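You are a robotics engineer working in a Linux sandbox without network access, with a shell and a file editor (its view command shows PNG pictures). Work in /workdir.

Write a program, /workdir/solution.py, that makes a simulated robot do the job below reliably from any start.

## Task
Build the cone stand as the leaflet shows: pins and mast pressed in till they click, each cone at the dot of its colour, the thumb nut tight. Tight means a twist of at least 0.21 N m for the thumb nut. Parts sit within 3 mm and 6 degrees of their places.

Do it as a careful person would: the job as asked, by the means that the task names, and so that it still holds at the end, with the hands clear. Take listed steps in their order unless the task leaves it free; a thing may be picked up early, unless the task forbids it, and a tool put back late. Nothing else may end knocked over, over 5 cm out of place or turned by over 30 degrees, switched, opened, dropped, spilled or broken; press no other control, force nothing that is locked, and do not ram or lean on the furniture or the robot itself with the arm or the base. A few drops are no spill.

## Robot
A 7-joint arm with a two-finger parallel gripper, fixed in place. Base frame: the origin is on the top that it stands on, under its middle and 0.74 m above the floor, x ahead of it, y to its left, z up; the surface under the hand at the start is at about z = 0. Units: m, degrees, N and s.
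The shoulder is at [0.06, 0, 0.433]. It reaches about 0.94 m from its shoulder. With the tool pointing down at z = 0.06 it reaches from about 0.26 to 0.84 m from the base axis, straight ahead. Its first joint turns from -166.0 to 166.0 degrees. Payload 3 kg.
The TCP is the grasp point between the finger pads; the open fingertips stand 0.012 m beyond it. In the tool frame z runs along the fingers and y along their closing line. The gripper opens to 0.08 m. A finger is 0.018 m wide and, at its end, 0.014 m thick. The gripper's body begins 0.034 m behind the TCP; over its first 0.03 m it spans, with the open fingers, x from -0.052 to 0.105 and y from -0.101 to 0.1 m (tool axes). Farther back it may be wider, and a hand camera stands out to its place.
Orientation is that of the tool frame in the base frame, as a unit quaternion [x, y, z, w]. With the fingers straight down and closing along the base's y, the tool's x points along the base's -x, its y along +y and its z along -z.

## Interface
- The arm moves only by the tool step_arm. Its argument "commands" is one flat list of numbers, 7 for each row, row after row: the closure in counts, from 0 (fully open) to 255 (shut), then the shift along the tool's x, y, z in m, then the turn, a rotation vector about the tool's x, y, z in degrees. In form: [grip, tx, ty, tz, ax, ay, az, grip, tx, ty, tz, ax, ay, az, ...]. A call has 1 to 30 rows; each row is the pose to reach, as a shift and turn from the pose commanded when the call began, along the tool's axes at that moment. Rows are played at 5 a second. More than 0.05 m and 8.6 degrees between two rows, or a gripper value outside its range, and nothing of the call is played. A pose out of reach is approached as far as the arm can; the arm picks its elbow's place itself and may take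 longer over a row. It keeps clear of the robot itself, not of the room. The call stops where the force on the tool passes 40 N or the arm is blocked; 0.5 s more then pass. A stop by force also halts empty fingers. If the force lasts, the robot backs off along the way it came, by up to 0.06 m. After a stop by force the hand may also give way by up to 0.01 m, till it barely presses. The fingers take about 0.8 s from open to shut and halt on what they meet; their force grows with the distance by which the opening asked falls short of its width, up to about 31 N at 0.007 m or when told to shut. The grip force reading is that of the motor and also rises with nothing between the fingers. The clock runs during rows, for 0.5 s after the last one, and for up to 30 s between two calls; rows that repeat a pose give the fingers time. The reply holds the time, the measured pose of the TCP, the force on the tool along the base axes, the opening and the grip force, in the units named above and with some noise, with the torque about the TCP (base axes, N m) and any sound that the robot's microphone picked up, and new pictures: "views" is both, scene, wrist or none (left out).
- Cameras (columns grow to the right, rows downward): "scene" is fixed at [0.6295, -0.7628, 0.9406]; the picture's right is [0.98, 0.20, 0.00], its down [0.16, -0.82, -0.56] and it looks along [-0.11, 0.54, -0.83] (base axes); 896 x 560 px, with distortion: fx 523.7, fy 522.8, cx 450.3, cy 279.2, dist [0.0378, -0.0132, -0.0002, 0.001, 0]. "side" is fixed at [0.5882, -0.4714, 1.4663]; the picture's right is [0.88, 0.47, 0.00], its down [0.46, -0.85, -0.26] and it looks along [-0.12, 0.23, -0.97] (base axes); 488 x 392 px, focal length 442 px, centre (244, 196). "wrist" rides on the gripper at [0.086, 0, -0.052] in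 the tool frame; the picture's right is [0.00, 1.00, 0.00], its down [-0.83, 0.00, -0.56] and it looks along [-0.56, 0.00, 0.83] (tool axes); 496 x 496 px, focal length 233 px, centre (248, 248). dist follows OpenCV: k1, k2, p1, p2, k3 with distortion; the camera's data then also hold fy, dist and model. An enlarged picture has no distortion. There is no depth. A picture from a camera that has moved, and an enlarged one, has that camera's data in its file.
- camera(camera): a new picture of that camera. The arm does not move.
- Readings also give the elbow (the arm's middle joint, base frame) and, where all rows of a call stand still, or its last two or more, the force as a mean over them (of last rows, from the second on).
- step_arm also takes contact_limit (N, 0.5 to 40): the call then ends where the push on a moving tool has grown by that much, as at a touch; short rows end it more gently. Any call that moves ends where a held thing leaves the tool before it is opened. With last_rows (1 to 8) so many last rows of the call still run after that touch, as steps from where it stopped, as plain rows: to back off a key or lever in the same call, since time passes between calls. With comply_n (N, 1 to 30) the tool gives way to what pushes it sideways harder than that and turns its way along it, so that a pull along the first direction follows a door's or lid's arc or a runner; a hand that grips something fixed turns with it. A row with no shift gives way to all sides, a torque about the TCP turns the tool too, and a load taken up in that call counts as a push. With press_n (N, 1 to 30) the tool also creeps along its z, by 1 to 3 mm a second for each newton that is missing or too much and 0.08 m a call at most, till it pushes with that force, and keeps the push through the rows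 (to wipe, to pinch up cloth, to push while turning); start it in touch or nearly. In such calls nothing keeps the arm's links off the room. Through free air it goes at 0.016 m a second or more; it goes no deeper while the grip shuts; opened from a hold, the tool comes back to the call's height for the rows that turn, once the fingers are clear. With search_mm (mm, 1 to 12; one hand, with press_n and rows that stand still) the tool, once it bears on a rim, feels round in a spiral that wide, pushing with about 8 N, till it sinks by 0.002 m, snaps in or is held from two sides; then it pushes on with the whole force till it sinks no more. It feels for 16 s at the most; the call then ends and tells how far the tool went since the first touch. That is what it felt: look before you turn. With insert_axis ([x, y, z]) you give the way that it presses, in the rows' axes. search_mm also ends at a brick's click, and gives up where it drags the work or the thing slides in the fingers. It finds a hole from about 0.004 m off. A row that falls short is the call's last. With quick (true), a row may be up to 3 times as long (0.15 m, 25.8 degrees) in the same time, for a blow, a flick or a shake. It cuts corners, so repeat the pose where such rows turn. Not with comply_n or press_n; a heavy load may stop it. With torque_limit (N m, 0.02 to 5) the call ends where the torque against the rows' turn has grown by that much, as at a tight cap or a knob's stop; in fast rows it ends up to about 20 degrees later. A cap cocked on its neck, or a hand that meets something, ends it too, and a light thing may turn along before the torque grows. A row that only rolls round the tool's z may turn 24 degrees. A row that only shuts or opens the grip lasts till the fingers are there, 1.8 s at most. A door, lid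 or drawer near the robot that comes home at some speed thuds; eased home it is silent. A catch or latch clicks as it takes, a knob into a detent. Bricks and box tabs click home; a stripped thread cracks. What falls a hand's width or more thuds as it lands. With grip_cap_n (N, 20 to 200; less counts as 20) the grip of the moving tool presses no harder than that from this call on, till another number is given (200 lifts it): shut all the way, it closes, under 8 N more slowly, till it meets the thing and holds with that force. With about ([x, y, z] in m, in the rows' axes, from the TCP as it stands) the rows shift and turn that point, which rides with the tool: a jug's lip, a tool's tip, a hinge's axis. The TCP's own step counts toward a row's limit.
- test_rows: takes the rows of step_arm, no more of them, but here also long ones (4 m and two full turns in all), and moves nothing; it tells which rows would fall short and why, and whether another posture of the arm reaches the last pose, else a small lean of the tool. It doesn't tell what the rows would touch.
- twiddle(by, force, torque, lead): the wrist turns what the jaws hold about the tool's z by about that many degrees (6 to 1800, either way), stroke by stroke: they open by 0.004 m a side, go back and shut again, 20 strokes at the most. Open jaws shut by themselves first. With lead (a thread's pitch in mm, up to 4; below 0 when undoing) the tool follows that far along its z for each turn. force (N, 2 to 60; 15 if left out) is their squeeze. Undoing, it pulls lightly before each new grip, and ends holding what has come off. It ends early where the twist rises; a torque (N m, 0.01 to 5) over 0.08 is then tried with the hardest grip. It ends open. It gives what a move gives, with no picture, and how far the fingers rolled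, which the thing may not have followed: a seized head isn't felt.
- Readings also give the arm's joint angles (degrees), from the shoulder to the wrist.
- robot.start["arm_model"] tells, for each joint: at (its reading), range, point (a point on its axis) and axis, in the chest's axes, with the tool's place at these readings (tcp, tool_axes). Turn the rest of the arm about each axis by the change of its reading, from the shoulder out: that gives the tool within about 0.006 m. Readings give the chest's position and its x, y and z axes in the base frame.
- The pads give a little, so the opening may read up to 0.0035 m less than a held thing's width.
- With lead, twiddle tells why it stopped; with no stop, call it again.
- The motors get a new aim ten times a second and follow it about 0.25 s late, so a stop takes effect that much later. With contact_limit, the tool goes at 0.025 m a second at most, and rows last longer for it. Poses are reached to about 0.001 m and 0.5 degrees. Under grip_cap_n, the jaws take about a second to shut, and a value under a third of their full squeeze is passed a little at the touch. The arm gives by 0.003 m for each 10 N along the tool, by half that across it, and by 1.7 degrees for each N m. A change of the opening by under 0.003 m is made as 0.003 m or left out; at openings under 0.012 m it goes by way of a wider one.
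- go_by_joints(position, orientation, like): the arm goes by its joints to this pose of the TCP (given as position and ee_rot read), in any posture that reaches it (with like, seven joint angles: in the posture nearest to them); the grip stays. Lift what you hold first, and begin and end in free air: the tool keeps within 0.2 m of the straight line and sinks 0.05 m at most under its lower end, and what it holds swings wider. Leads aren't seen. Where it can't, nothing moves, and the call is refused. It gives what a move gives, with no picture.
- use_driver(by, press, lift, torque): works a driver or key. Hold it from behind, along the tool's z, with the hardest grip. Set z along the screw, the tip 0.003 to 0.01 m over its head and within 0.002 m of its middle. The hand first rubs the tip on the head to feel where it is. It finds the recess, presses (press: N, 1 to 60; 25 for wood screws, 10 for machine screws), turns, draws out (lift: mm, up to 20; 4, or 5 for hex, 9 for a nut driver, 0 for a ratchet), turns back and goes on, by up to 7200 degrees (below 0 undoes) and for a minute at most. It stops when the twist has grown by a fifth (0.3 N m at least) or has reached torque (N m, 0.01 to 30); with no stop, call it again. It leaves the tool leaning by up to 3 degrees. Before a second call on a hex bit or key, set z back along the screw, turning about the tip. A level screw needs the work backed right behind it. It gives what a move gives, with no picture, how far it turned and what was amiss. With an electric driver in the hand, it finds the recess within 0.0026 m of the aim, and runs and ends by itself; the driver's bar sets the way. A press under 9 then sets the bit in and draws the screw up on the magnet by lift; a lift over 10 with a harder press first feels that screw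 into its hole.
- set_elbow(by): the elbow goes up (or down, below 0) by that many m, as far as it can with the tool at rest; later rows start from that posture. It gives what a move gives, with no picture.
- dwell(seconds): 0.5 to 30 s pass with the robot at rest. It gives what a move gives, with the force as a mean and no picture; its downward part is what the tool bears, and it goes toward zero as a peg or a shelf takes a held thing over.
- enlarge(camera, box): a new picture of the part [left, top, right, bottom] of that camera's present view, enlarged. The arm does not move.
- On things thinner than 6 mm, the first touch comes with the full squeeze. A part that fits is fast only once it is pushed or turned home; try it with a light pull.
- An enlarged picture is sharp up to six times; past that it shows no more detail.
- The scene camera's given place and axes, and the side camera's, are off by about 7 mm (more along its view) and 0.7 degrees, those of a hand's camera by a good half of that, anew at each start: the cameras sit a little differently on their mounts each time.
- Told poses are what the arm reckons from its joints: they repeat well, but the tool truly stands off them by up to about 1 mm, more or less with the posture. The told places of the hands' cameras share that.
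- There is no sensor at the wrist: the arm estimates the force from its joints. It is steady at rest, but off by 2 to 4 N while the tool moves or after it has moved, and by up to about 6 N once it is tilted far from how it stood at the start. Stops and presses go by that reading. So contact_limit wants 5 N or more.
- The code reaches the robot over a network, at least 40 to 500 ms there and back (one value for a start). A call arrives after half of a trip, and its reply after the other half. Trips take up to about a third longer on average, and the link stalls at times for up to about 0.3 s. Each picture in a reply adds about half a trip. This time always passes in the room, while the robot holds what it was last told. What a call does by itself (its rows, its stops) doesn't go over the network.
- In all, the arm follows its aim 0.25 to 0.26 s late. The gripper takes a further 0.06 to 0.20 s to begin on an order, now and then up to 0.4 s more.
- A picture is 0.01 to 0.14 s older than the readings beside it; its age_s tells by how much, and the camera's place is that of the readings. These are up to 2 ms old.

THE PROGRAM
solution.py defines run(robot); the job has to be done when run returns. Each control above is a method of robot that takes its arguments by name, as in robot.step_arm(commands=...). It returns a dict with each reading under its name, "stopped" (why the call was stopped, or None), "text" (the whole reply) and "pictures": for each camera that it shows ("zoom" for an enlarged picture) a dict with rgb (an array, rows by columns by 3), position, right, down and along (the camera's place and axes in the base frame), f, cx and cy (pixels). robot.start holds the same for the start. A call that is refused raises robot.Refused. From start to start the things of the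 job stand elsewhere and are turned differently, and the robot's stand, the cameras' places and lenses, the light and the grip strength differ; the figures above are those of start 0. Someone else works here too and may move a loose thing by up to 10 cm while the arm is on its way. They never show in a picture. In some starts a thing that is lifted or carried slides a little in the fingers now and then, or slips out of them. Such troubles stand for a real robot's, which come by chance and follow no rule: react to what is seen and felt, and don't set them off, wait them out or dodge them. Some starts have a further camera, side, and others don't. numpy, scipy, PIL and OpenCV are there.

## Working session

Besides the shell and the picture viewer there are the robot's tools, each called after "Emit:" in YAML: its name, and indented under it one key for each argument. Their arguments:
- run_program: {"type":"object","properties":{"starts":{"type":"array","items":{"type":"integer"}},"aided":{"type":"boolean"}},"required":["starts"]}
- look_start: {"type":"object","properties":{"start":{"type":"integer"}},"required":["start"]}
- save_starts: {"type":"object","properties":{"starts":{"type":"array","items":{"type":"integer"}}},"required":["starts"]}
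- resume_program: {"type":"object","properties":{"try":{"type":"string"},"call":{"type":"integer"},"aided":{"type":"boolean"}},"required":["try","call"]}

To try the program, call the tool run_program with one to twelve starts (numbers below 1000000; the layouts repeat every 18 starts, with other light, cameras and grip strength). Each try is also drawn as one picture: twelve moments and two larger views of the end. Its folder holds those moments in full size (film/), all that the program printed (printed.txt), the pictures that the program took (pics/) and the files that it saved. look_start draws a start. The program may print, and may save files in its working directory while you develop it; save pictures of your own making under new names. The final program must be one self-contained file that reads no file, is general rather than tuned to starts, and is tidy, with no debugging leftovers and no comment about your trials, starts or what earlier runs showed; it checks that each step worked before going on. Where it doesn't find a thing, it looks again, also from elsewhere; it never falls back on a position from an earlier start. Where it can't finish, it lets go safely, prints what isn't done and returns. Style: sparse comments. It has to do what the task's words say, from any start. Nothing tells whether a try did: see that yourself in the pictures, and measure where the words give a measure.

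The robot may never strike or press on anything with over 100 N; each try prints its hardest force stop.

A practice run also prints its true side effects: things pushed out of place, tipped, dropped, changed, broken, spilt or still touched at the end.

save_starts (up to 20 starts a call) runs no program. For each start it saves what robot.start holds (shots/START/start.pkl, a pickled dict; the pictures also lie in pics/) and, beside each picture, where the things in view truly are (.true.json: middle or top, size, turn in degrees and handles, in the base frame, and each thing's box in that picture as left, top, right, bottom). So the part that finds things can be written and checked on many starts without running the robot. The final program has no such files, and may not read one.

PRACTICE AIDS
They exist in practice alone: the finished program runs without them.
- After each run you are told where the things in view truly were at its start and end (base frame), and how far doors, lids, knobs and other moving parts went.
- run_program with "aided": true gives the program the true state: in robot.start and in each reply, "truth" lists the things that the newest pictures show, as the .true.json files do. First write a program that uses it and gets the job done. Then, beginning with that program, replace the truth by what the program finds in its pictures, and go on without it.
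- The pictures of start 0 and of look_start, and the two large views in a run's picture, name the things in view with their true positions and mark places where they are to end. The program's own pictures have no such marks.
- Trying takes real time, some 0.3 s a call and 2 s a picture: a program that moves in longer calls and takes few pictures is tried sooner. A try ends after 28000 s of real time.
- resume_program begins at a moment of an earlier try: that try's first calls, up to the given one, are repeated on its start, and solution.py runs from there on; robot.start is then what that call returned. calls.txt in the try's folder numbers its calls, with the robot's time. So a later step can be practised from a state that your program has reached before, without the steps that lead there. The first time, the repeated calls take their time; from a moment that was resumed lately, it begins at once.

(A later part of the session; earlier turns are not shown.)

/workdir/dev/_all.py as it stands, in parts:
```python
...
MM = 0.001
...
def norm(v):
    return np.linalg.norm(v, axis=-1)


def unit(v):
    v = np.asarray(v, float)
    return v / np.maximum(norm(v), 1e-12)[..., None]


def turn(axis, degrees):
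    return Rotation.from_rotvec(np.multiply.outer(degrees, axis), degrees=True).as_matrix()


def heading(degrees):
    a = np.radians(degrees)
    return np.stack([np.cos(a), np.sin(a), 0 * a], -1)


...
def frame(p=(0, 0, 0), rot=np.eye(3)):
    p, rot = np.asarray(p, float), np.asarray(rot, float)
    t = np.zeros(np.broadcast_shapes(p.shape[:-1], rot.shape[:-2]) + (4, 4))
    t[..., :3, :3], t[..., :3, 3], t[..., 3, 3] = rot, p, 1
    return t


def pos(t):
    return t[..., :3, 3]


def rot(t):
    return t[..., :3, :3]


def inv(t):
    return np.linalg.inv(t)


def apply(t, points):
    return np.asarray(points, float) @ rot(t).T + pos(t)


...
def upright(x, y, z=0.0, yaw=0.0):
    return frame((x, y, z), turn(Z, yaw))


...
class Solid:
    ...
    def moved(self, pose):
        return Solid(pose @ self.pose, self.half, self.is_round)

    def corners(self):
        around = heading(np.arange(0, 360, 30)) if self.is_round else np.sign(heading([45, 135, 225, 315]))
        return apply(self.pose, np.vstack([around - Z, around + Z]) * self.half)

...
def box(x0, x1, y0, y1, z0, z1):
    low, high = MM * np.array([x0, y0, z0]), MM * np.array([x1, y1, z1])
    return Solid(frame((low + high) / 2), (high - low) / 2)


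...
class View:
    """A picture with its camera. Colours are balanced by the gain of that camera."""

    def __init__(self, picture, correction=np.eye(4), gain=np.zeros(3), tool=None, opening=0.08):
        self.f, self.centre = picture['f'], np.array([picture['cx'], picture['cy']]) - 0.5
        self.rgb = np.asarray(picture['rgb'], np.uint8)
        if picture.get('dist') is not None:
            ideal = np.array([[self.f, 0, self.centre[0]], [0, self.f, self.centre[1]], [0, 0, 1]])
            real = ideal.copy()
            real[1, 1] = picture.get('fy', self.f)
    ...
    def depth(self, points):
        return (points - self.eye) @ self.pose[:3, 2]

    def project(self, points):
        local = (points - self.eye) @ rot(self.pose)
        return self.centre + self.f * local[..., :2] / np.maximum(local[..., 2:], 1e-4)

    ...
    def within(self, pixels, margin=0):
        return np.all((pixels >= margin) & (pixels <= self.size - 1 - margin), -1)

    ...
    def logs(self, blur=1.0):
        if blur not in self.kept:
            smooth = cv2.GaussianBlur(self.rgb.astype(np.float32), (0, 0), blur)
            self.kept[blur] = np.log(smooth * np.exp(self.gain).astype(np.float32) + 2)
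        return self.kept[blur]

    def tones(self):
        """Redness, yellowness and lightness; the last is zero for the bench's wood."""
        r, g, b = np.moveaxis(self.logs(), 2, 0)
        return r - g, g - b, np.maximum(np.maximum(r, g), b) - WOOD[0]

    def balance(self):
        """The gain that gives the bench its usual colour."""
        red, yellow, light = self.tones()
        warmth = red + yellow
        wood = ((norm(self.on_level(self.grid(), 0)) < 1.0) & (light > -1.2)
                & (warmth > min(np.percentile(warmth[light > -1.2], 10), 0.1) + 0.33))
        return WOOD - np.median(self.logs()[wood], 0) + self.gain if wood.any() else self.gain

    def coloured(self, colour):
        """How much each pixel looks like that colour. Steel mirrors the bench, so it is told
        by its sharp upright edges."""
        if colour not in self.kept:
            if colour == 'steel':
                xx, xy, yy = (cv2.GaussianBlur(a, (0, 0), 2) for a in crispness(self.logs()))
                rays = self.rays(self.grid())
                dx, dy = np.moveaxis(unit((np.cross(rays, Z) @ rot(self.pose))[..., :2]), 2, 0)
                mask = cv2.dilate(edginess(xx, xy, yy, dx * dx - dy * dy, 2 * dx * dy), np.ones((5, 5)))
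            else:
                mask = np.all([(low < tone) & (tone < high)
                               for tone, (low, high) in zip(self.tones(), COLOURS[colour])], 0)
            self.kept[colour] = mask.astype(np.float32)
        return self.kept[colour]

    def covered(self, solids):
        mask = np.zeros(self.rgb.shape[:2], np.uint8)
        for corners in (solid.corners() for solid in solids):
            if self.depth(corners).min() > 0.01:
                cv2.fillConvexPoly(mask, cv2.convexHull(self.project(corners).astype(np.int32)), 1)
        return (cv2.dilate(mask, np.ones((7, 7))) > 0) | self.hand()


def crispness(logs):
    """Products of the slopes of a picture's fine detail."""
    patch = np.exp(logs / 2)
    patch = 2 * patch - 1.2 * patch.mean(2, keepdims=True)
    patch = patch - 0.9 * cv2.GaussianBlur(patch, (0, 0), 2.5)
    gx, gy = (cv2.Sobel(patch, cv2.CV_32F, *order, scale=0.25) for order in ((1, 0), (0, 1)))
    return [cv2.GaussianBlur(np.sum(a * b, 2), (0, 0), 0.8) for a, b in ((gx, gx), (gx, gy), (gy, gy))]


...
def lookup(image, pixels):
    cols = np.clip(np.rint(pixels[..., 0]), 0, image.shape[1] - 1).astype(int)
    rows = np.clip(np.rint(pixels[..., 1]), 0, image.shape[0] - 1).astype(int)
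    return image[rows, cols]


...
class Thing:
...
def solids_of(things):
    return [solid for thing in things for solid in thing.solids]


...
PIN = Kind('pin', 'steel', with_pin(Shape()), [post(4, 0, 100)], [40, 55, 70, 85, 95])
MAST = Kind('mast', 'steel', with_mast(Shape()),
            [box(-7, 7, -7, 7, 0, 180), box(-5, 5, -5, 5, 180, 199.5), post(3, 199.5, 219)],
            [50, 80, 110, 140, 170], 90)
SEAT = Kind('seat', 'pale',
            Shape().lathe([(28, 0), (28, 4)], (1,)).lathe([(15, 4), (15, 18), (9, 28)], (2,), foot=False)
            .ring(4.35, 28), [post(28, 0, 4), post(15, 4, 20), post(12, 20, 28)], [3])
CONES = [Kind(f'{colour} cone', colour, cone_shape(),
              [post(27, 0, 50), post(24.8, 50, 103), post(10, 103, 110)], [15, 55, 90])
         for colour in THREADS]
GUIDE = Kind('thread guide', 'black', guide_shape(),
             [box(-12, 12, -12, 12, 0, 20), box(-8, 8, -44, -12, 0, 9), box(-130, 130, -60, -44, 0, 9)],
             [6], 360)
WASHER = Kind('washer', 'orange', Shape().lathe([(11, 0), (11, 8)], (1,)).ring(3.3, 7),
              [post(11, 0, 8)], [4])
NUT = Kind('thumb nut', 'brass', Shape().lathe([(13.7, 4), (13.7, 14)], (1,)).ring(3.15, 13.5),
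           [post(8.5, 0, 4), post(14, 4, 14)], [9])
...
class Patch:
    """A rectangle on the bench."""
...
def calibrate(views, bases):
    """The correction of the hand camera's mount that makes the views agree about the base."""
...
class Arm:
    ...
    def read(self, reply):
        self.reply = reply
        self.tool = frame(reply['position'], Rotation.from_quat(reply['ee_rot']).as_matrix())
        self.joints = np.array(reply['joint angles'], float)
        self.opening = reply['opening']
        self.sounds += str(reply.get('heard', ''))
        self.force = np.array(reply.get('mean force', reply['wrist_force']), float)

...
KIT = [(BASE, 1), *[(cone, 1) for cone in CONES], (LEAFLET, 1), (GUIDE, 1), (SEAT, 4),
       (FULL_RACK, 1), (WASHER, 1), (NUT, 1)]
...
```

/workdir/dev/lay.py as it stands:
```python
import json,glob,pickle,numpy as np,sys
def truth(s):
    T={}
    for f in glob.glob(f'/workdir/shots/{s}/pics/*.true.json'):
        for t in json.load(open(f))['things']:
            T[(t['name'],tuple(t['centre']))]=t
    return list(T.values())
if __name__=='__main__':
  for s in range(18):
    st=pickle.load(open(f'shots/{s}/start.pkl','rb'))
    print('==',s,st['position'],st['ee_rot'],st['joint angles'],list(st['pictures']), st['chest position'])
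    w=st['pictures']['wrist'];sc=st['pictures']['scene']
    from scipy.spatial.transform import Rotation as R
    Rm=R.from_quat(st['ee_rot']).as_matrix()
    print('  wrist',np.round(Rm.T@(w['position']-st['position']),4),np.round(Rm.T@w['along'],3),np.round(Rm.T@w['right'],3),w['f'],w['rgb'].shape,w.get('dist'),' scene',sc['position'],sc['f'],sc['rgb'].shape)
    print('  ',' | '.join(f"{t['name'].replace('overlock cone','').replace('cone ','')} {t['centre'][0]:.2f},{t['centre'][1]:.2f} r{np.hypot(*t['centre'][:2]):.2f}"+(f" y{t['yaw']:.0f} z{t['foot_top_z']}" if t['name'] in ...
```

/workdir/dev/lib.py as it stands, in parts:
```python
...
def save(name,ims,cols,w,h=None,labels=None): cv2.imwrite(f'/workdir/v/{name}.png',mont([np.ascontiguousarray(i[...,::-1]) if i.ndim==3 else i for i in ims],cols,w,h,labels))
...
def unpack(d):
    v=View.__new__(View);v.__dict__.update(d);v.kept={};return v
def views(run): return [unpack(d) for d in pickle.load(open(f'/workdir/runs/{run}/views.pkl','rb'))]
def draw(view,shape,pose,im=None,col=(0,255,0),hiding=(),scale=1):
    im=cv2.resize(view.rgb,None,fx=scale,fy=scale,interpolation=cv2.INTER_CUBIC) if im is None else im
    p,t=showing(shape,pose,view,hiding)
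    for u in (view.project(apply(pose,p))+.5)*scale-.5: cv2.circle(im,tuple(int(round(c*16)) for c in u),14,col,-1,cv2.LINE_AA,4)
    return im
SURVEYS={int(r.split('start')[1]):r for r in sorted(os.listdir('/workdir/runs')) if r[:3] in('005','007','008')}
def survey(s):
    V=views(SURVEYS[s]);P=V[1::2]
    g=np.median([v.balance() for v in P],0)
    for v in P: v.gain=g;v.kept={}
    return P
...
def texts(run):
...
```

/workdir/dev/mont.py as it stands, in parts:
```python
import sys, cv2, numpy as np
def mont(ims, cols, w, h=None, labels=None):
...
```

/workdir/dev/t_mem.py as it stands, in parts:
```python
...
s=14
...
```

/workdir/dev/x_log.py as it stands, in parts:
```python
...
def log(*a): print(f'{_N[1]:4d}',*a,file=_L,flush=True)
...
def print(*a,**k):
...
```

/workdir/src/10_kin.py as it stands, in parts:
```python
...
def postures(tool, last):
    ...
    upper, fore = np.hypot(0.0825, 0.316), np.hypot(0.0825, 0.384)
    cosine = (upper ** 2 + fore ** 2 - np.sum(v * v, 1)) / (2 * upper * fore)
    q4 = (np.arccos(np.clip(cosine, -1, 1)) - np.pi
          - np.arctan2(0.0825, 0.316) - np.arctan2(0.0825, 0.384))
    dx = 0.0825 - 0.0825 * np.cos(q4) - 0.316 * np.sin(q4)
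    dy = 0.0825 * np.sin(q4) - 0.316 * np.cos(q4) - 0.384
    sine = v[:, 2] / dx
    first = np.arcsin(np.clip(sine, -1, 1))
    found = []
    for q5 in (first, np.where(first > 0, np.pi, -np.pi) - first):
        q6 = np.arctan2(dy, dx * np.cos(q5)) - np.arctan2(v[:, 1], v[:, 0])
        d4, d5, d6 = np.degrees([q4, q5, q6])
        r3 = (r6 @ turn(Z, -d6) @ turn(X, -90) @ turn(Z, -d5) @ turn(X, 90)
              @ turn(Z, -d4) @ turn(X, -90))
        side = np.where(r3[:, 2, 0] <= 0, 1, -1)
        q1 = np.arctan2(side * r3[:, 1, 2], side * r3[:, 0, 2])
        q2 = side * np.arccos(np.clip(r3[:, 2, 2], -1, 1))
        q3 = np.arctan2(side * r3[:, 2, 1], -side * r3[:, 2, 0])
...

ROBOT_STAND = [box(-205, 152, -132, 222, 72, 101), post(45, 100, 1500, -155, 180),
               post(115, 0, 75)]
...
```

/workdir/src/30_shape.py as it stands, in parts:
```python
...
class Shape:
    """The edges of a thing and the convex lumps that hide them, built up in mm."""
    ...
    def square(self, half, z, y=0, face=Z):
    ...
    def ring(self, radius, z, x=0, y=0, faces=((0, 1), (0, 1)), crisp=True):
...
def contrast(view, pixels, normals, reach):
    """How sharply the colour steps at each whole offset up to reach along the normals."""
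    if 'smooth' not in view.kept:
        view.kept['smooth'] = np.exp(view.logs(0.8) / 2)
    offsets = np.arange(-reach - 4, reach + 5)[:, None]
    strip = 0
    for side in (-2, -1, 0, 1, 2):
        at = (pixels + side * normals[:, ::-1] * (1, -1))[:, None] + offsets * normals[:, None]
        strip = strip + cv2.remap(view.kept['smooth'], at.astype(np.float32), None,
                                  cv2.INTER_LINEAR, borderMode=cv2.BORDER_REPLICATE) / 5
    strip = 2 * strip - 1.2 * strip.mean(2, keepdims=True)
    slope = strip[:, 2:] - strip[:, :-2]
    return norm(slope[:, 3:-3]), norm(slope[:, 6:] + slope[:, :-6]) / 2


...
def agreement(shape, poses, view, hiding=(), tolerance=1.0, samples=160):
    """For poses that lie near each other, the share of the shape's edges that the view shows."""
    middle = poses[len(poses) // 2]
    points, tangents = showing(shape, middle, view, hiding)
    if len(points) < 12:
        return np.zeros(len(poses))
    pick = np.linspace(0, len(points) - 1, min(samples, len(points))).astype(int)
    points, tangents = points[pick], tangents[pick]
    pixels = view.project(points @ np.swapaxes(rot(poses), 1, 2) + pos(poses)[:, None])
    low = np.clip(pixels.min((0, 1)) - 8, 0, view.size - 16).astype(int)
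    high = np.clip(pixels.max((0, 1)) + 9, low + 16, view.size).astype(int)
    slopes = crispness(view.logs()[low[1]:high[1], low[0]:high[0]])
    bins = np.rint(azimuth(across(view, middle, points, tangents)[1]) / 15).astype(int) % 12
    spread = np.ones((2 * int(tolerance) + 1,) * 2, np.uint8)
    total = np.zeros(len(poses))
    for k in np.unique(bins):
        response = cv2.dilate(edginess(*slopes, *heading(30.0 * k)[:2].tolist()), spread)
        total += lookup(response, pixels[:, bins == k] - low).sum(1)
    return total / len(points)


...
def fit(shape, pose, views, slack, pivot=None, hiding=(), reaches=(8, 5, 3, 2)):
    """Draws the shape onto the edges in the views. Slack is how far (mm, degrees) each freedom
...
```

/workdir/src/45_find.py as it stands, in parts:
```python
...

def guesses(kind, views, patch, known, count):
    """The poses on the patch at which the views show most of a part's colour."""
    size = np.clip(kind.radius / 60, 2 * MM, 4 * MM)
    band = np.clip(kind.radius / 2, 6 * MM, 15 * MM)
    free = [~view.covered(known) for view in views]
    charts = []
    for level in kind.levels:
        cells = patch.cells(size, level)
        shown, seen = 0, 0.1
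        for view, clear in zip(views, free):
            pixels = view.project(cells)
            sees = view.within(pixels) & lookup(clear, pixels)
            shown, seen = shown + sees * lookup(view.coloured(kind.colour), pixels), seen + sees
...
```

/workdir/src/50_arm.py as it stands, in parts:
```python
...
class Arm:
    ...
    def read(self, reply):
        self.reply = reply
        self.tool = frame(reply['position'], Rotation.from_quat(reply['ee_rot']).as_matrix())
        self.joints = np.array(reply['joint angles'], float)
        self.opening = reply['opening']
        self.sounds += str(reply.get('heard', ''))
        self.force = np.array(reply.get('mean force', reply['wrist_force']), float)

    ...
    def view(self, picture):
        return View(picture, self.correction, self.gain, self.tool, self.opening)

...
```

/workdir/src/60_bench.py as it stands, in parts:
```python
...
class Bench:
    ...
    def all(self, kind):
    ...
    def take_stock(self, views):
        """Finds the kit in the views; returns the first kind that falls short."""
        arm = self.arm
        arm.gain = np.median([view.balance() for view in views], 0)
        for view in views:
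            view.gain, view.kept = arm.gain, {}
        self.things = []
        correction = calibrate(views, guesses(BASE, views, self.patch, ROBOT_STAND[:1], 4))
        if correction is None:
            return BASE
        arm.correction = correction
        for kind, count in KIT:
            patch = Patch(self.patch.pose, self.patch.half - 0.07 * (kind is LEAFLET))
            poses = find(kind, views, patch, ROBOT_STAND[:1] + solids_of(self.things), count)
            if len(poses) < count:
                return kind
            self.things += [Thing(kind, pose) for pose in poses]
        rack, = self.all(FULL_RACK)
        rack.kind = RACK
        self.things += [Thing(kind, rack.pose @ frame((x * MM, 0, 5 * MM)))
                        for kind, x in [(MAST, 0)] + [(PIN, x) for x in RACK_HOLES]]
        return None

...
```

```bash
cd /workdir && cat > /tmp/a.py <<'EOF'
exec(open('/workdir/dev/lib.py').read())
ims=[]
for n in (3,35,69,99,101,149,157,165):
    d,name,g,p,h=pickle.load(open(f'runs/012_start33/fits/{n:03d}.pkl','rb'));v=unpack(d)
    im=draw(v,[k for k in [PIN,MAST,SEAT,GUIDE,WASHER,NUT]+CONES if k.name==name[0]][0].shape,p)
    o=v.opening/2/MM
    for s in (1,-1):
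        for b in [box(-9,9,*sorted((s*(o+.5),s*(o+14))),-8,12),box(-10.5,10.5,*sorted((s*(o+3),s*(o+26))),-36,-8)]:
            c=cv2.convexHull(v.project(b.moved(v.tool).corners()).astype(np.int32));cv2.polylines(im,[c],True,(255,0,255),1)
    ims.append(im)
save('a',ims,4,496,496)
EOF
python /tmp/a.py
```

```text
(no output)
```

View /workdir/v/a.png

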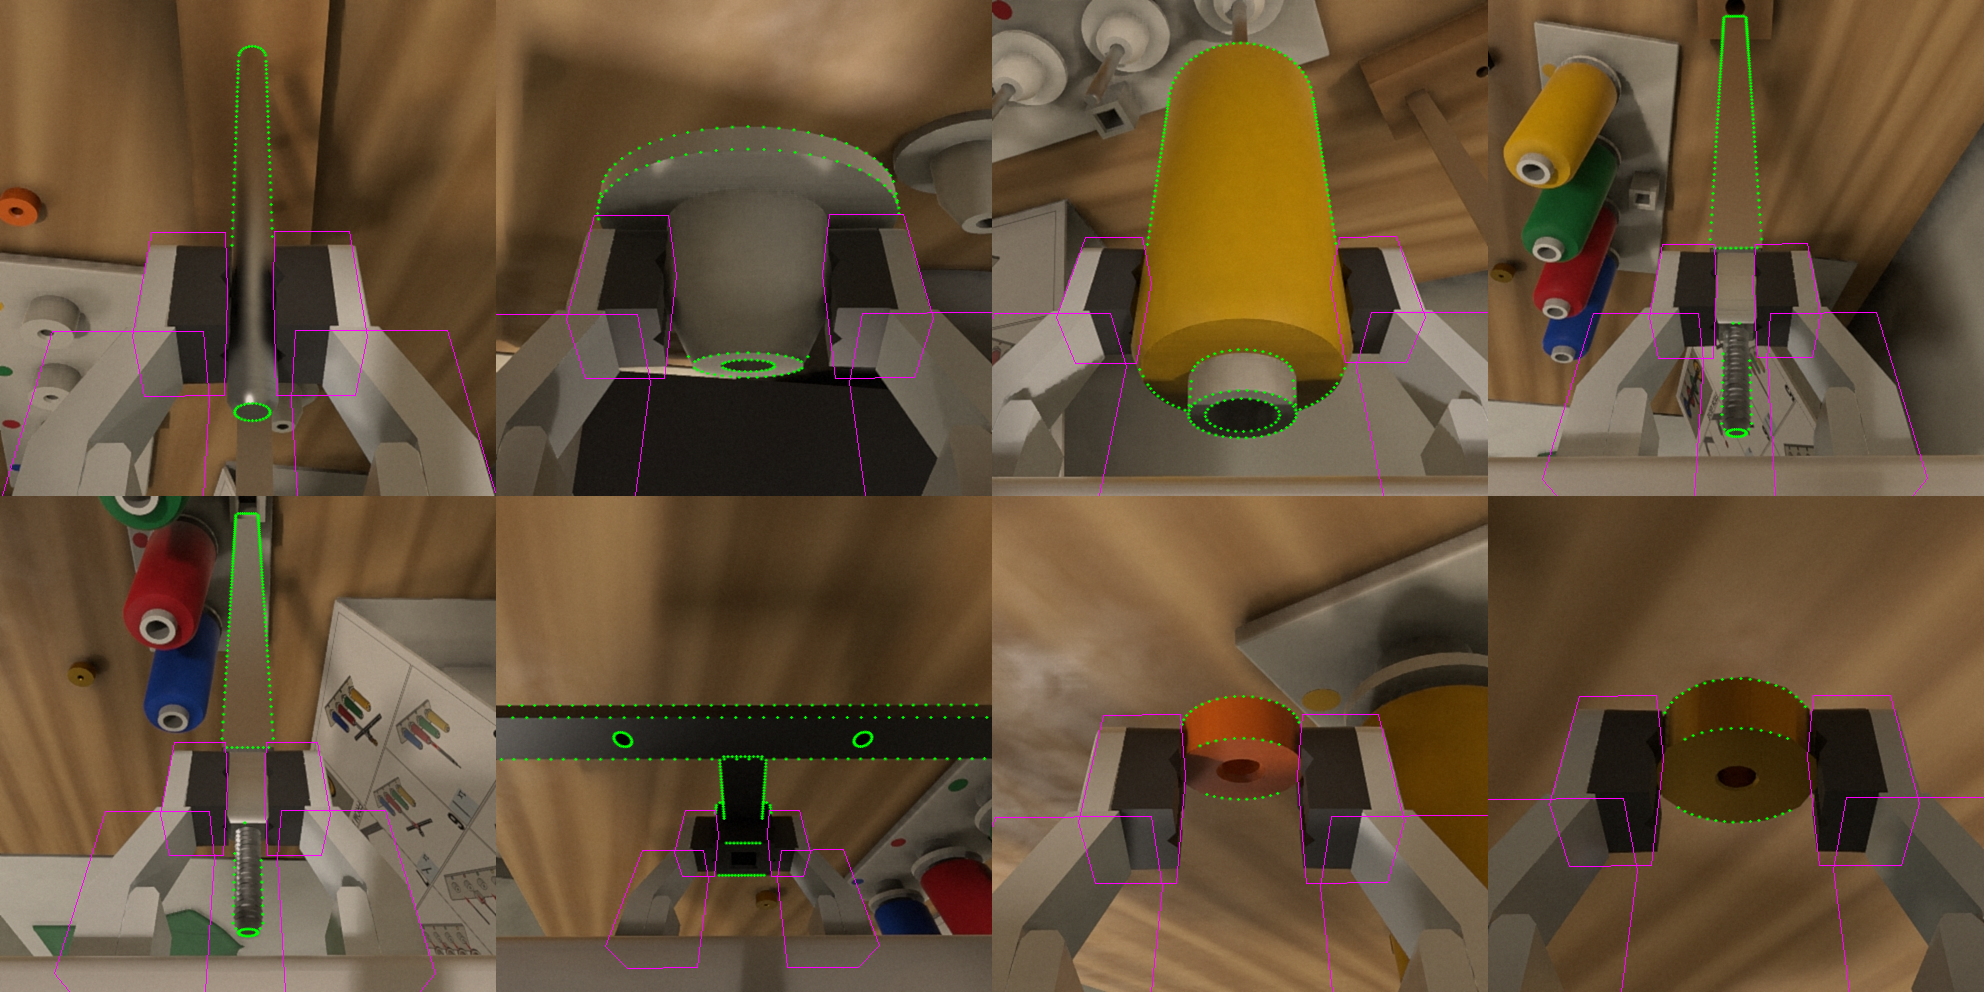

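```bash
cd /workdir && grep -h "PRINT" runs/012_start26/log.txt | cut -c1-400 | head -4; tail -12 runs/012_start26/log.txt | sed "s/  */ /g" | cut -c1-200; tail -8 runs/012_start26/calls.txt | cut -c1-300; grep -h -A1 "CARRY_OUT mast" runs/012_start33/log.txt; python - <<'EOF'
exec(open('/workdir/dev/lib.py').read())
T=texts('012_start33')
for n in list(range(419,432))+list(range(312,322)):
    d=T[n]
    if 'wrist_force' in d: print(n,d['call'],d['wrist_force'],d['opening'])
import collections
c=collections.Counter();t=collections.Counter();last=0
for n,d in T.items():
    c[d['call']]+=1
    if 'clock' in d: t[d['call']]+=float(d['clock'])-last;last=float(d['clock'])
print(c,t)
EOF
```

```text
 202 PRINT pin: it does not stay still
 353 PRINT yellow cone: go_by_joints was refused: it found no way there; nothing moved
 356 PRINT yellow cone: go_by_joints was refused: it found no way there; nothing moved
 359 PRINT yellow cone: go_by_joints was refused: it found no way there; nothing moved
 359 PRINT yellow cone: go_by_joints was refused: it found no way there; nothing moved
 360 dwell {'seconds': 1} [901.5 203.1 330.3] F [-0.01 0.65 -1.93] op 45.5 
 361 fit 148 ['yellow cone'] hand 0.71 n169 [ 0.01 -0.01 -0.01 0. 0.03 0.02]
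 362 PRINT yellow cone: go_by_joints was refused: it found no way there; nothing moved
 363 dwell {'seconds': 1} [901.5 203.1 330.4] F [-0.05 0.63 -1.98] op 45.5 
 364 fit 149 ['yellow cone'] hand 0.71 n169 [-0.03 -0.01 0.08 0. 0.01 0.03]
 365 PRINT yellow cone: go_by_joints was refused: it found no way there; nothing moved
 366 dwell {'seconds': 1} [901.5 203.1 330.4] F [-0.04 0.62 -2. ] op 45.5 
 367 fit 150 ['yellow cone'] hand 0.71 n169 [-0.01 0. -0. -0. 0.01 -0.02]
 368 PRINT yellow cone: go_by_joints was refused: it found no way there; nothing moved
 369 dwell {'seconds': 1} [901.5 203.1 330.3] F [-0.07 0.6 -2.01] op 45.5 
 369 PRINT Not finished: the yellow cone could not be fitted
356 706.1 s enlarge
357 709.0 s dwell
358 709.5 s enlarge
359 712.5 s dwell
360 713.0 s enlarge
361 716.0 s dwell
362 716.5 s enlarge
363 719.5 s dwell
 413 CARRY_OUT mast
 417 PICK mast [255.65 414.62   5.  ] lean 0 cost 1.3
419 step_arm [0.8 1.  0. ] 0.0801
421 step_arm [-0.1  1.9 -0.5] 0.0262
423 step_arm [0.7 1.8 1.2] 0.0262
424 step_arm [0.7 0.9 1.1] 0.0098
425 step_arm [-0.6  1.3 -1. ] 0.0098
427 go_by_joints [ 1.   1.4 -1.9] 0.0098
428 step_arm [ 0.1  2.  -1.8] 0.0098
431 go_by_joints [-0.2  1.  -2. ] 0.0098
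313 step_arm [0.6 2.1 1.7] 0.0619
314 step_arm [0.7 2.2 1.9] 0.0455
315 step_arm [ 0.2  1.1 -1.8] 0.0455
317 go_by_joints [ 1.3  0.5 -1. ] 0.0455
318 go_by_joints [1.2 1.6 0.7] 0.0455
319 go_by_joints [ 1.6  1.  -1.3] 0.0455
320 step_arm [ 1.5  1.  -1.2] 0.0455
Counter({'step_arm': 295, 'enlarge': 210, 'go_by_joints': 88, 'camera': 25, 'twiddle': 4, 'dwell': 3}) Counter({'step_arm': 866.2000000000002, 'go_by_joints': 335.9999999999999, 'twiddle': 175.29999999999995, 'dwell': 5.7000000000000455})
```

```bash
cd /workdir && cat > /tmp/a.py <<'EOF'
exec(open('/workdir/dev/lib.py').read())
ims=[]
for s in (1,2,3,5):
    P=survey(s)
    pose,half,T=pickle.load(open(f'/workdir/dev/found_{s}.pkl','rb'))
    K={k.name:k for k,_ in KIT}
    corr=calibrate(P,[dict(T)['base']])
    for v in (P[0],P[2]):
        im=v.rgb.copy()
        for dy,col in ((0,(255,0,0)),):
            pts=apply(pose,[(x,half[1]+dy,0) for x in np.linspace(-half[0],half[0],60)])
            for u in v.project(pts): cv2.circle(im,tuple(int(c) for c in u),3,col,-1)
        ims.append(im)
save('a',ims,3,660,440)
EOF
python /tmp/a.py
```

```text
(no output)
```

View /workdir/v/a.png

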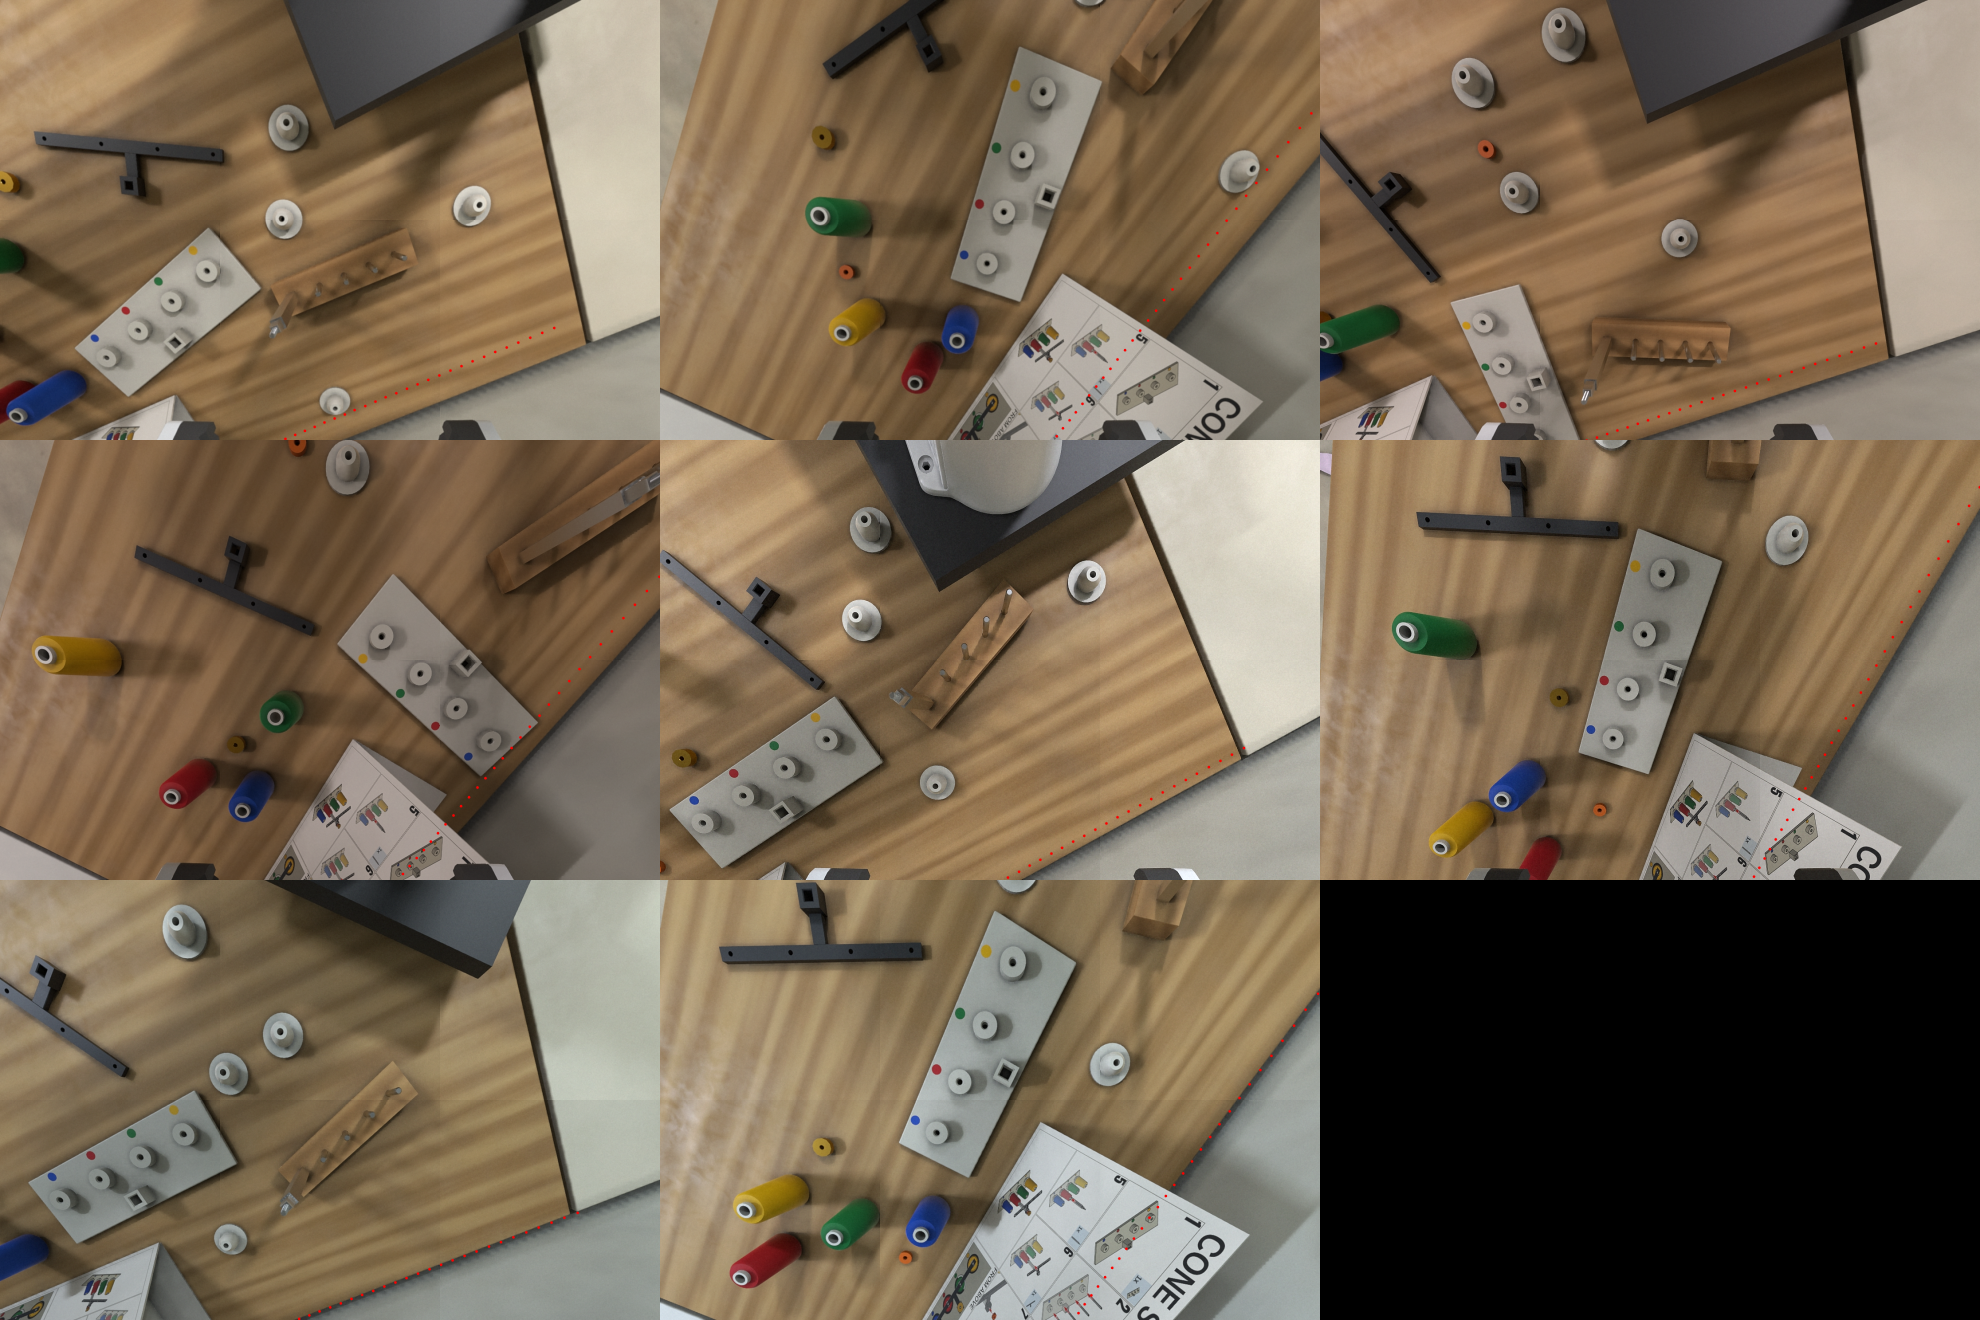

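```bash
cd /workdir && cat > /tmp/a.py <<'EOF'
exec(open('/workdir/dev/lib.py').read())
def far_edge(views, patch, known):
    strip = Patch(patch.pose @ frame(patch.half[1] * Y), (patch.half[0] - 0.05, 0.1))
    cells = strip.cells(2 * MM)
    votes = 0
    for view in views:
        pixels = view.project(cells)
        votes = votes + view.within(pixels) * ~lookup(view.covered(known), pixels) * (lookup(view.coloured('wood'), pixels) - 0.3)
    local = apply(inv(strip.pose), cells).reshape(-1, 3)
    best=[]
    for yaw in np.arange(-4, 4.1, 0.2):
        sums, edges = np.histogram(local @ heading(yaw + 90), 100, (-0.1, 0.1), weights=votes.ravel())
        best.append((sums.cumsum().max(), edges[sums.cumsum().argmax() + 1], yaw))
    _, y, yaw = max(best)
    return strip.pose @ upright(0, y, 0, yaw),y,yaw
ims=[]
for s in (0,1,2,3,5,8,9):
    P=survey(s)
    pose,half,T=pickle.load(open(f'/workdir/dev/found_{s}.pkl','rb'))
    K={k.name:k for k,_ in KIT};known=solids_of([Thing(K[n],p) for n,p in T])
    corr=calibrate(P,[dict(T)['base']])
    E,y,yaw=far_edge(P,Patch(pose,half),known)
    W=[v for v in views(SURVEYS[s])[2::2]]
    for v in W: v.pose=v.told@corr
    A=W+P
    out=[]
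    for d in np.arange(-0.02,0.121,0.01):
        x,z=np.meshgrid(np.arange(-.9,.9,.004),np.arange(.7,0.01,-.004));c=apply(E,np.stack([x,0*x+d,z],-1))
        I=[];M=[]
        for v in A:
            px=v.project(c);m=v.within(px,5)&~lookup(cv2.dilate(v.covered(known).astype(np.uint8),np.ones((15,15)))>0,px)&(v.depth(c)>.05)
            g=cv2.remap(v.logs().mean(2),px.astype(np.float32),None,cv2.INTER_LINEAR);g=cv2.GaussianBlur(g,(0,0),1.5)-cv2.GaussianBlur(g,(0,0),5)
            I.append(g);M.append(cv2.erode(m.astype(np.uint8),np.ones((25,25)))>0)
        num=den=0
        for i in range(len(A)):
            for j in range(i):
                if norm(A[i].eye-A[j].eye)>.1:
                    m=M[i]&M[j];num+=(I[i]*I[j])[m].sum();den+=.5*(I[i]**2+I[j]**2)[m].sum()
        out.append(num/(den+1e-9))
    print(s,round(y/MM),round(yaw,1),'leaflet',pos(inv(E)@dict(T)['leaflet'])[:2],np.round(out,2))
EOF
python /tmp/a.py
```

```text
0 -2 0.2 leaflet [ 0.2779 -0.2456] [ 0.76  0.73  0.93  0.93  0.97  0.61 -0.04 -0.47 -0.75 -0.83 -0.66 -0.38 -0.41 -0.44 -0.37]
1 52 0.2 leaflet [ 0.2526 -0.2299] [ 0.74  0.81  0.91  0.93  0.94  0.51 -0.   -0.25 -0.33 -0.23 -0.08  0.06 -0.04 -0.22  0.04]
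2 34 0.2 leaflet [ 0.3336 -0.2562] [ 0.89  0.92  0.97  0.91  0.93  0.46  0.19  0.03 -0.08 -0.2  -0.32 -0.3  -0.21 -0.07  0.03]
3 16 0.2 leaflet [ 0.3318 -0.2241] [ 0.7   0.73  0.93  0.89  0.93  0.6   0.15 -0.18 -0.36 -0.32 -0.07  0.15  0.17  0.05 -0.18]
5 -2 0.0 leaflet [ 0.2417 -0.2455] [ 0.78  0.77  0.9   0.92  0.96  0.57 -0.06 -0.46 -0.7  -0.78 -0.69 -0.57 -0.6  -0.52 -0.6 ]
8 46 0.2 leaflet [ 0.3465 -0.2343] [ 0.87  0.87  0.94  0.87  0.93  0.79  0.55  0.3  -0.04 -0.28 -0.29 -0.28 -0.2  -0.19 -0.2 ]
9 -18 1.2 leaflet [ 0.368  -0.2313] [ 0.86  0.78  0.96  0.93  0.95 -0.   -0.22  0.    0.    0.    0.    0.    0.    0.    0.  ]
```

```bash
cd /workdir
cat > src/20_view.py <<'EOF'
# ---------------------------------------------------------------- pictures

WOOD = np.log([150.0, 120.0, 84.0])
# Ranges of redness, yellowness and lightness.
COLOURS = {
    'wood': [(0.12, 0.38), (0.22, 0.62), (-1.3, 9)],
    'pale': [(-0.07, 0.09), (-0.05, 0.17), (-0.75, 9)],
    'black': [(-0.2, 0.1), (-0.25, 0.14), (-9, -0.4)],
    'yellow': [(0.1, 0.4), (0.85, 9), (-1.2, 9)],
    'green': [(-9, -0.45), (0.2, 9), (-1.8, 9)],
    'red': [(0.75, 9), (-0.6, 0.25), (-1.6, 9)],
    'blue': [(-9, -0.1), (-9, -0.4), (-1.6, 9)],
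    'orange': [(0.4, 1.0), (0.35, 9), (-1.2, 9)],
    'brass': [(0.05, 0.42), (0.62, 9), (-1.8, 9)],
}


class View:
    """A picture with its camera. Colours are balanced by the gain of that camera."""

    def __init__(self, picture, correction=np.eye(4), gain=np.zeros(3), hand=()):
        self.f, self.centre = picture['f'], np.array([picture['cx'], picture['cy']]) - 0.5
        self.rgb = np.asarray(picture['rgb'], np.uint8)
        if picture.get('dist') is not None:
            ideal = np.array([[self.f, 0, self.centre[0]], [0, self.f, self.centre[1]], [0, 0, 1]])
            real = ideal.copy()
            real[1, 1] = picture.get('fy', self.f)
            self.rgb = cv2.undistort(self.rgb, real, np.array(picture['dist'], float), None, ideal)
        self.size = np.array(self.rgb.shape[1::-1])
        axes = np.array([picture[k] for k in ('right', 'down', 'along')], float).T
        self.told = frame(picture['position'], Rotation.from_matrix(axes).as_matrix())
        self.pose, self.gain = self.told @ correction, gain
        self.hand = self.covered(hand)

    @property
    def eye(self):
        return pos(self.pose)

    def depth(self, points):
        return (points - self.eye) @ self.pose[:3, 2]

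    def project(self, points):
        local = (points - self.eye) @ rot(self.pose)
        return self.centre + self.f * local[..., :2] / np.maximum(local[..., 2:], 1e-4)

    def rays(self, pixels):
        flat = (np.asarray(pixels, float) - self.centre) / self.f
        return unit(flat @ rot(self.pose)[:, :2].T + self.pose[:3, 2])

    def sees(self, points, margin=0):
        pixels = self.project(points)
        within = np.all((pixels >= margin) & (pixels <= self.size - 1 - margin), -1)
        return within & ~lookup(self.hand, pixels)

    def covered(self, solids):
        mask = np.zeros(self.rgb.shape[:2], np.uint8)
        for corners in (solid.corners() for solid in solids):
            if self.depth(corners).min() > 5 * MM:
                hull = cv2.convexHull(self.project(corners).astype(np.int32))
                cv2.fillConvexPoly(mask, hull, 1)
        return cv2.dilate(mask, np.ones((7, 7))) > 0

    def window(self, pixels, margin):
        """The part of the picture round the pixels, and its top left corner."""
        pixels = pixels.reshape(-1, 2)
        low = np.clip(pixels.min(0) - margin, 0, self.size - 16).astype(int)
        high = np.clip(pixels.max(0) + margin + 1, low + 16, self.size).astype(int)
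        return self.rgb[low[1]:high[1], low[0]:high[0]], low

    def smoothed(self, rgb, blur=1.0):
        smooth = cv2.GaussianBlur(rgb.astype(np.float32), (0, 0), blur)
        return smooth * np.exp(self.gain).astype(np.float32) + 2

    def balance(self):
        """The gain that gives the bench its usual colour."""
        logs = np.log(self.smoothed(self.rgb)[::4, ::4])
        rays = self.rays(4 * np.stack(np.indices(logs.shape[:2])[::-1], -1))
        near = norm(self.eye - rays * self.eye[2] / np.minimum(rays[..., 2:], -1e-3)) < 1
        red, yellow, light = tones(logs)
        warmth, lit = red + yellow, light > -1.2
        wood = near & lit & (warmth > min(np.percentile(warmth[lit], 10), 0.1) + 0.33)
        return WOOD - np.median(logs[wood], 0) + self.gain if wood.any() else self.gain

    def coloured(self, colour):
        """How much each pixel looks like that colour. Steel mirrors the bench, so it is told
        by its sharp upright edges."""
        smooth = self.smoothed(self.rgb)
        if colour != 'steel':
            limits = zip(tones(np.log(smooth)), COLOURS[colour])
            return np.all([(low < tone) & (tone < high) for tone, (low, high) in limits], 0)
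        up = rot(self.pose)[2]
        x, y = (np.float32(self.f * up[i] - (np.arange(self.size[i]) - self.centre[i]) * up[2])
                for i in (0, 1))
        return cv2.dilate(edginess(crispness(smooth), np.arctan2(x, -y[:, None])), np.ones((5, 5)))


def tones(logs):
    """Redness, yellowness and lightness; the last is zero for the bench's wood."""
    r, g, b = np.moveaxis(logs, -1, 0)
    return r - g, g - b, np.maximum(np.maximum(r, g), b) - float(WOOD[0])


def vivid(smooth):
    roots = np.sqrt(smooth)
    return 2 * roots - 1.2 * roots.mean(-1, keepdims=True)


def crispness(smooth):
    """Products of the slopes of a picture's fine detail."""
    products = 0
    for plane in cv2.split(vivid(smooth)):
        detail = plane - 0.9 * cv2.GaussianBlur(plane, (0, 0), 2.5)
        gx, gy = (cv2.Sobel(detail, cv2.CV_32F, *order, scale=0.25) for order in ((1, 0), (0, 1)))
        products += cv2.merge([gx * gx, gx * gy, gy * gy])
    return cv2.split(cv2.GaussianBlur(products, (0, 0), 0.8))


def edginess(products, normal):
    """From 0 to 1, for edges whose normal has that angle in radians."""
    xx, xy, yy = products
    twice = np.float32(2 * normal)
    energy = np.maximum(np.cos(twice) * (xx - yy) + 2 * np.sin(twice) * xy - 0.5 * (xx + yy), 0)
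    return energy / (energy + 0.012)


def lookup(image, pixels):
    cols = np.clip(np.rint(pixels[..., 0]), 0, image.shape[1] - 1).astype(int)
    rows = np.clip(np.rint(pixels[..., 1]), 0, image.shape[0] - 1).astype(int)
    return image[rows, cols]


EOF
cat > dev/ed.py <<'EOF'
import sys
def sub(f,a,b,n=1):
    p='/workdir/'+f;s=open(p).read()
    assert s.count(a)>=1,(f,a[:60])
    assert n!=1 or s.count(a)==1,('multi',f,a[:60])
    open(p,'w').write(s.replace(a,b))
def between(f,a,b,new):
    p='/workdir/'+f;s=open(p).read();i=s.index(a);j=s.index(b,i) if b else len(s)
    open(p,'w').write(s[:i]+new+s[j:])
EOF
python - <<'EOF'
import sys;sys.path.insert(0,'dev')
from ed import *
sub('src/10_kin.py','''ROBOT_STAND = [''','''def hand_outline(opening):
    """What the hand's own camera sees of the fingers and the palm."""
    y = opening / 2 / MM
    finger = [box(-9, 9, y + 1, y + 14, -8, 11), box(-10, 10, y + 3, y + 18, -16, -8),
              box(-10, 10, y + 3, y + 27, -36, -16)]
    return (finger + [solid.moved(frame(rot=turn(Z, 180))) for solid in finger]
            + [box(-20, 20, -101, 101, -62, -34)])


ROBOT_STAND = [''')
sub('src/30_shape.py','''    if 'smooth' not in view.kept:
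        view.kept['smooth'] = np.exp(view.logs(0.8) / 2)
    offsets = np.arange(-reach - 4, reach + 5)[:, None]
    strip = 0
    for side in (-2, -1, 0, 1, 2):
        at = (pixels + side * normals[:, ::-1] * (1, -1))[:, None] + offsets * normals[:, None]
        strip = strip + cv2.remap(view.kept['smooth'], at.astype(np.float32), None,
                                  cv2.INTER_LINEAR, borderMode=cv2.BORDER_REPLICATE) / 5
    strip = 2 * strip - 1.2 * strip.mean(2, keepdims=True)
''','''    rgb, corner = view.window(pixels, reach + 10)
    patch, offsets = vivid(view.smoothed(rgb, 0.8)), np.arange(-reach - 4, reach + 5)[:, None]
    strip = 0
    for side in (-2, -1, 0, 1, 2):
        at = (pixels + side * normals[:, ::-1] * (1, -1))[:, None] + offsets * normals[:, None]
        strip += cv2.remap(patch, (at - corner).astype(np.float32), None,
                           cv2.INTER_LINEAR, borderMode=cv2.BORDER_REPLICATE) / 5
''')
sub('src/30_shape.py','''    low = np.clip(pixels.min((0, 1)) - 8, 0, view.size - 16).astype(int)
    high = np.clip(pixels.max((0, 1)) + 9, low + 16, view.size).astype(int)
    slopes = crispness(view.logs()[low[1]:high[1], low[0]:high[0]])
''','''    rgb, corner = view.window(pixels, 8 + tolerance)
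    products = crispness(view.smoothed(rgb))
''')
sub('src/30_shape.py','''edginess(*slopes, *heading(30.0 * k)[:2].tolist()), spread)
        total += lookup(response, pixels[:, bins == k] - low).sum(1)''','''edginess(products, np.radians(15 * k)), spread)
        total += lookup(response, pixels[:, bins == k] - corner).sum(1)''')
between('src/45_find.py','    free = [~view','    found = []\n    for yaw','''    cells = patch.cells(size)
    shown, seen = np.zeros((2, len(kind.levels)) + cells.shape[:2], np.float32)
    for view in views:
        colour, free = view.coloured(kind.colour), ~view.covered(known)
        for i, level in enumerate(kind.levels):
            pixels = view.project(cells + level * Z)
            sees = view.sees(cells + level * Z) & lookup(free, pixels)
            shown[i] += sees * lookup(colour, pixels)
            seen[i] += sees
    charts = shown / (seen + 0.1)
''')
sub('src/45_find.py','''def guesses(''','''def find_wall(views, patch, known):
    """The wall, which stands just behind the line where the wood ends."""
    strip = Patch(patch.pose @ frame(patch.half[1] * Y), (patch.half[0] - 0.05, 0.1))
    cells = strip.cells(2 * MM).reshape(-1, 3)
    local = apply(inv(strip.pose), cells)
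    votes = -0.02 * np.sign(local[:, 1])
    for view in views:
        wood = (view.coloured('wood') - 0.3) * ~view.covered(known)
        votes += view.sees(cells) * lookup(wood, view.project(cells))
    lines = []
    for yaw in np.arange(-4, 4.1, 0.2):
        sums, edges = np.histogram(local @ heading(yaw + 90), 160, (-0.16, 0.16), weights=votes)
        lines.append((sums.cumsum().max(), edges[sums.cumsum().argmax() + 1], yaw))
    _, y, yaw = max(lines)
    return box(-2000, 2000, 12, 2000, 0, 2000).moved(strip.pose @ upright(0, y, 0, yaw))


def guesses(''')
sub('src/50_arm.py','''        return View(picture, self.correction, self.gain, self.tool, self.opening)''','''        hand = [solid.moved(self.tool) for solid in hand_outline(self.opening)]
        return View(picture, self.correction, self.gain, hand)''')
sub('dev/lib.py','''v.__dict__.update(d);v.kept={};return v''','''v.__dict__.update(d)
    if 'hand' not in d: v.hand=v.covered([] if v.tool is None else [s.moved(v.tool) for s in hand_outline(v.opening)])
    if v.rgb.ndim<3: v.rgb=cv2.imdecode(v.rgb,1);v.hand=cv2.imdecode(v.hand,0)>0
    return v''')
sub('src/60_bench.py','view.gain, view.kept = arm.gain, {}','view.gain = arm.gain')
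EOF
python dev/t_mem.py
cat > /tmp/a.py <<'EOF'
exec(open('/workdir/dev/lib.py').read())
for ns,z,rs in (((157,159,161,155,156),8,np.arange(3,5,.1)),((165,167,169,163,164),14,np.arange(3,5,.1)),((149,151,147,148),20,np.arange(5,8,.15)),((4,6,12,14),36.5,np.arange(6.5,8,.1))):
    tot=0
    for n in ns:
        d,name,g,p,h=pickle.load(open(f'runs/012_start33/fits/{n:03d}.pkl','rb'));v=unpack(d)
        sc=[]
        for r in rs:
            sh=Shape().ring(r,z) if z<20 else Shape().square(r,z,40*(z>30))
            sc.append(fit(sh,p,[v],(.3,.3,0,0,0,0),reaches=(3,2))[1])
        tot=tot+np.array(sc)/len(ns)
    print(name,rs[tot.argmax()],tot.max().round(2),tot.round(2))
EOF
python /tmp/a.py
```

```text
start 92
11 [1488  992] loaded 120
bench 156
guesses base 0 65
guesses base 0 65
guesses yellow cone 0 76
guesses green cone 0 76
guesses red cone 0 76
guesses blue cone 0 76
guesses leaflet 0 61
search  0 43
search  0 56
search  2 51
search  2 44
search  3 42
settle leaflet 2 42
search  3 42
settle leaflet 2 42
guesses thread guide 0 68
guesses seat 0 72
guesses rack with the pins and the mast 0 117
guesses washer 0 72
guesses thumb nut 0 72
None 277 31.40297269821167 (329423, 1704872)
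['washer'] 4.200000000000001 0.84 [0.19 0.3  0.36 0.42 0.44 0.4  0.4  0.41 0.44 0.56 0.65 0.76 0.84 0.83 0.72 0.55 0.49 0.43 0.38 0.33]
['thumb nut'] 3.2 0.98 [0.76 0.92 0.98 0.8  0.54 0.5  0.49 0.5  0.46 0.39 0.34 0.32 0.19 0.12 0.06 0.07 0.05 0.06 0.09 0.11]
['thread guide'] 5.0 0.85 [0.85 0.79 0.71 0.64 0.62 0.56 0.5  0.46 0.41 0.38 0.36 0.3  0.24 0.21 0.19 0.13 0.1  0.07 0.07 0.06]
['base'] 6.699999999999999 0.97 [0.9  0.96 0.97 0.97 0.96 0.95 0.94 0.92 0.89 0.83 0.76 0.73 0.7  0.66 0.59]
```

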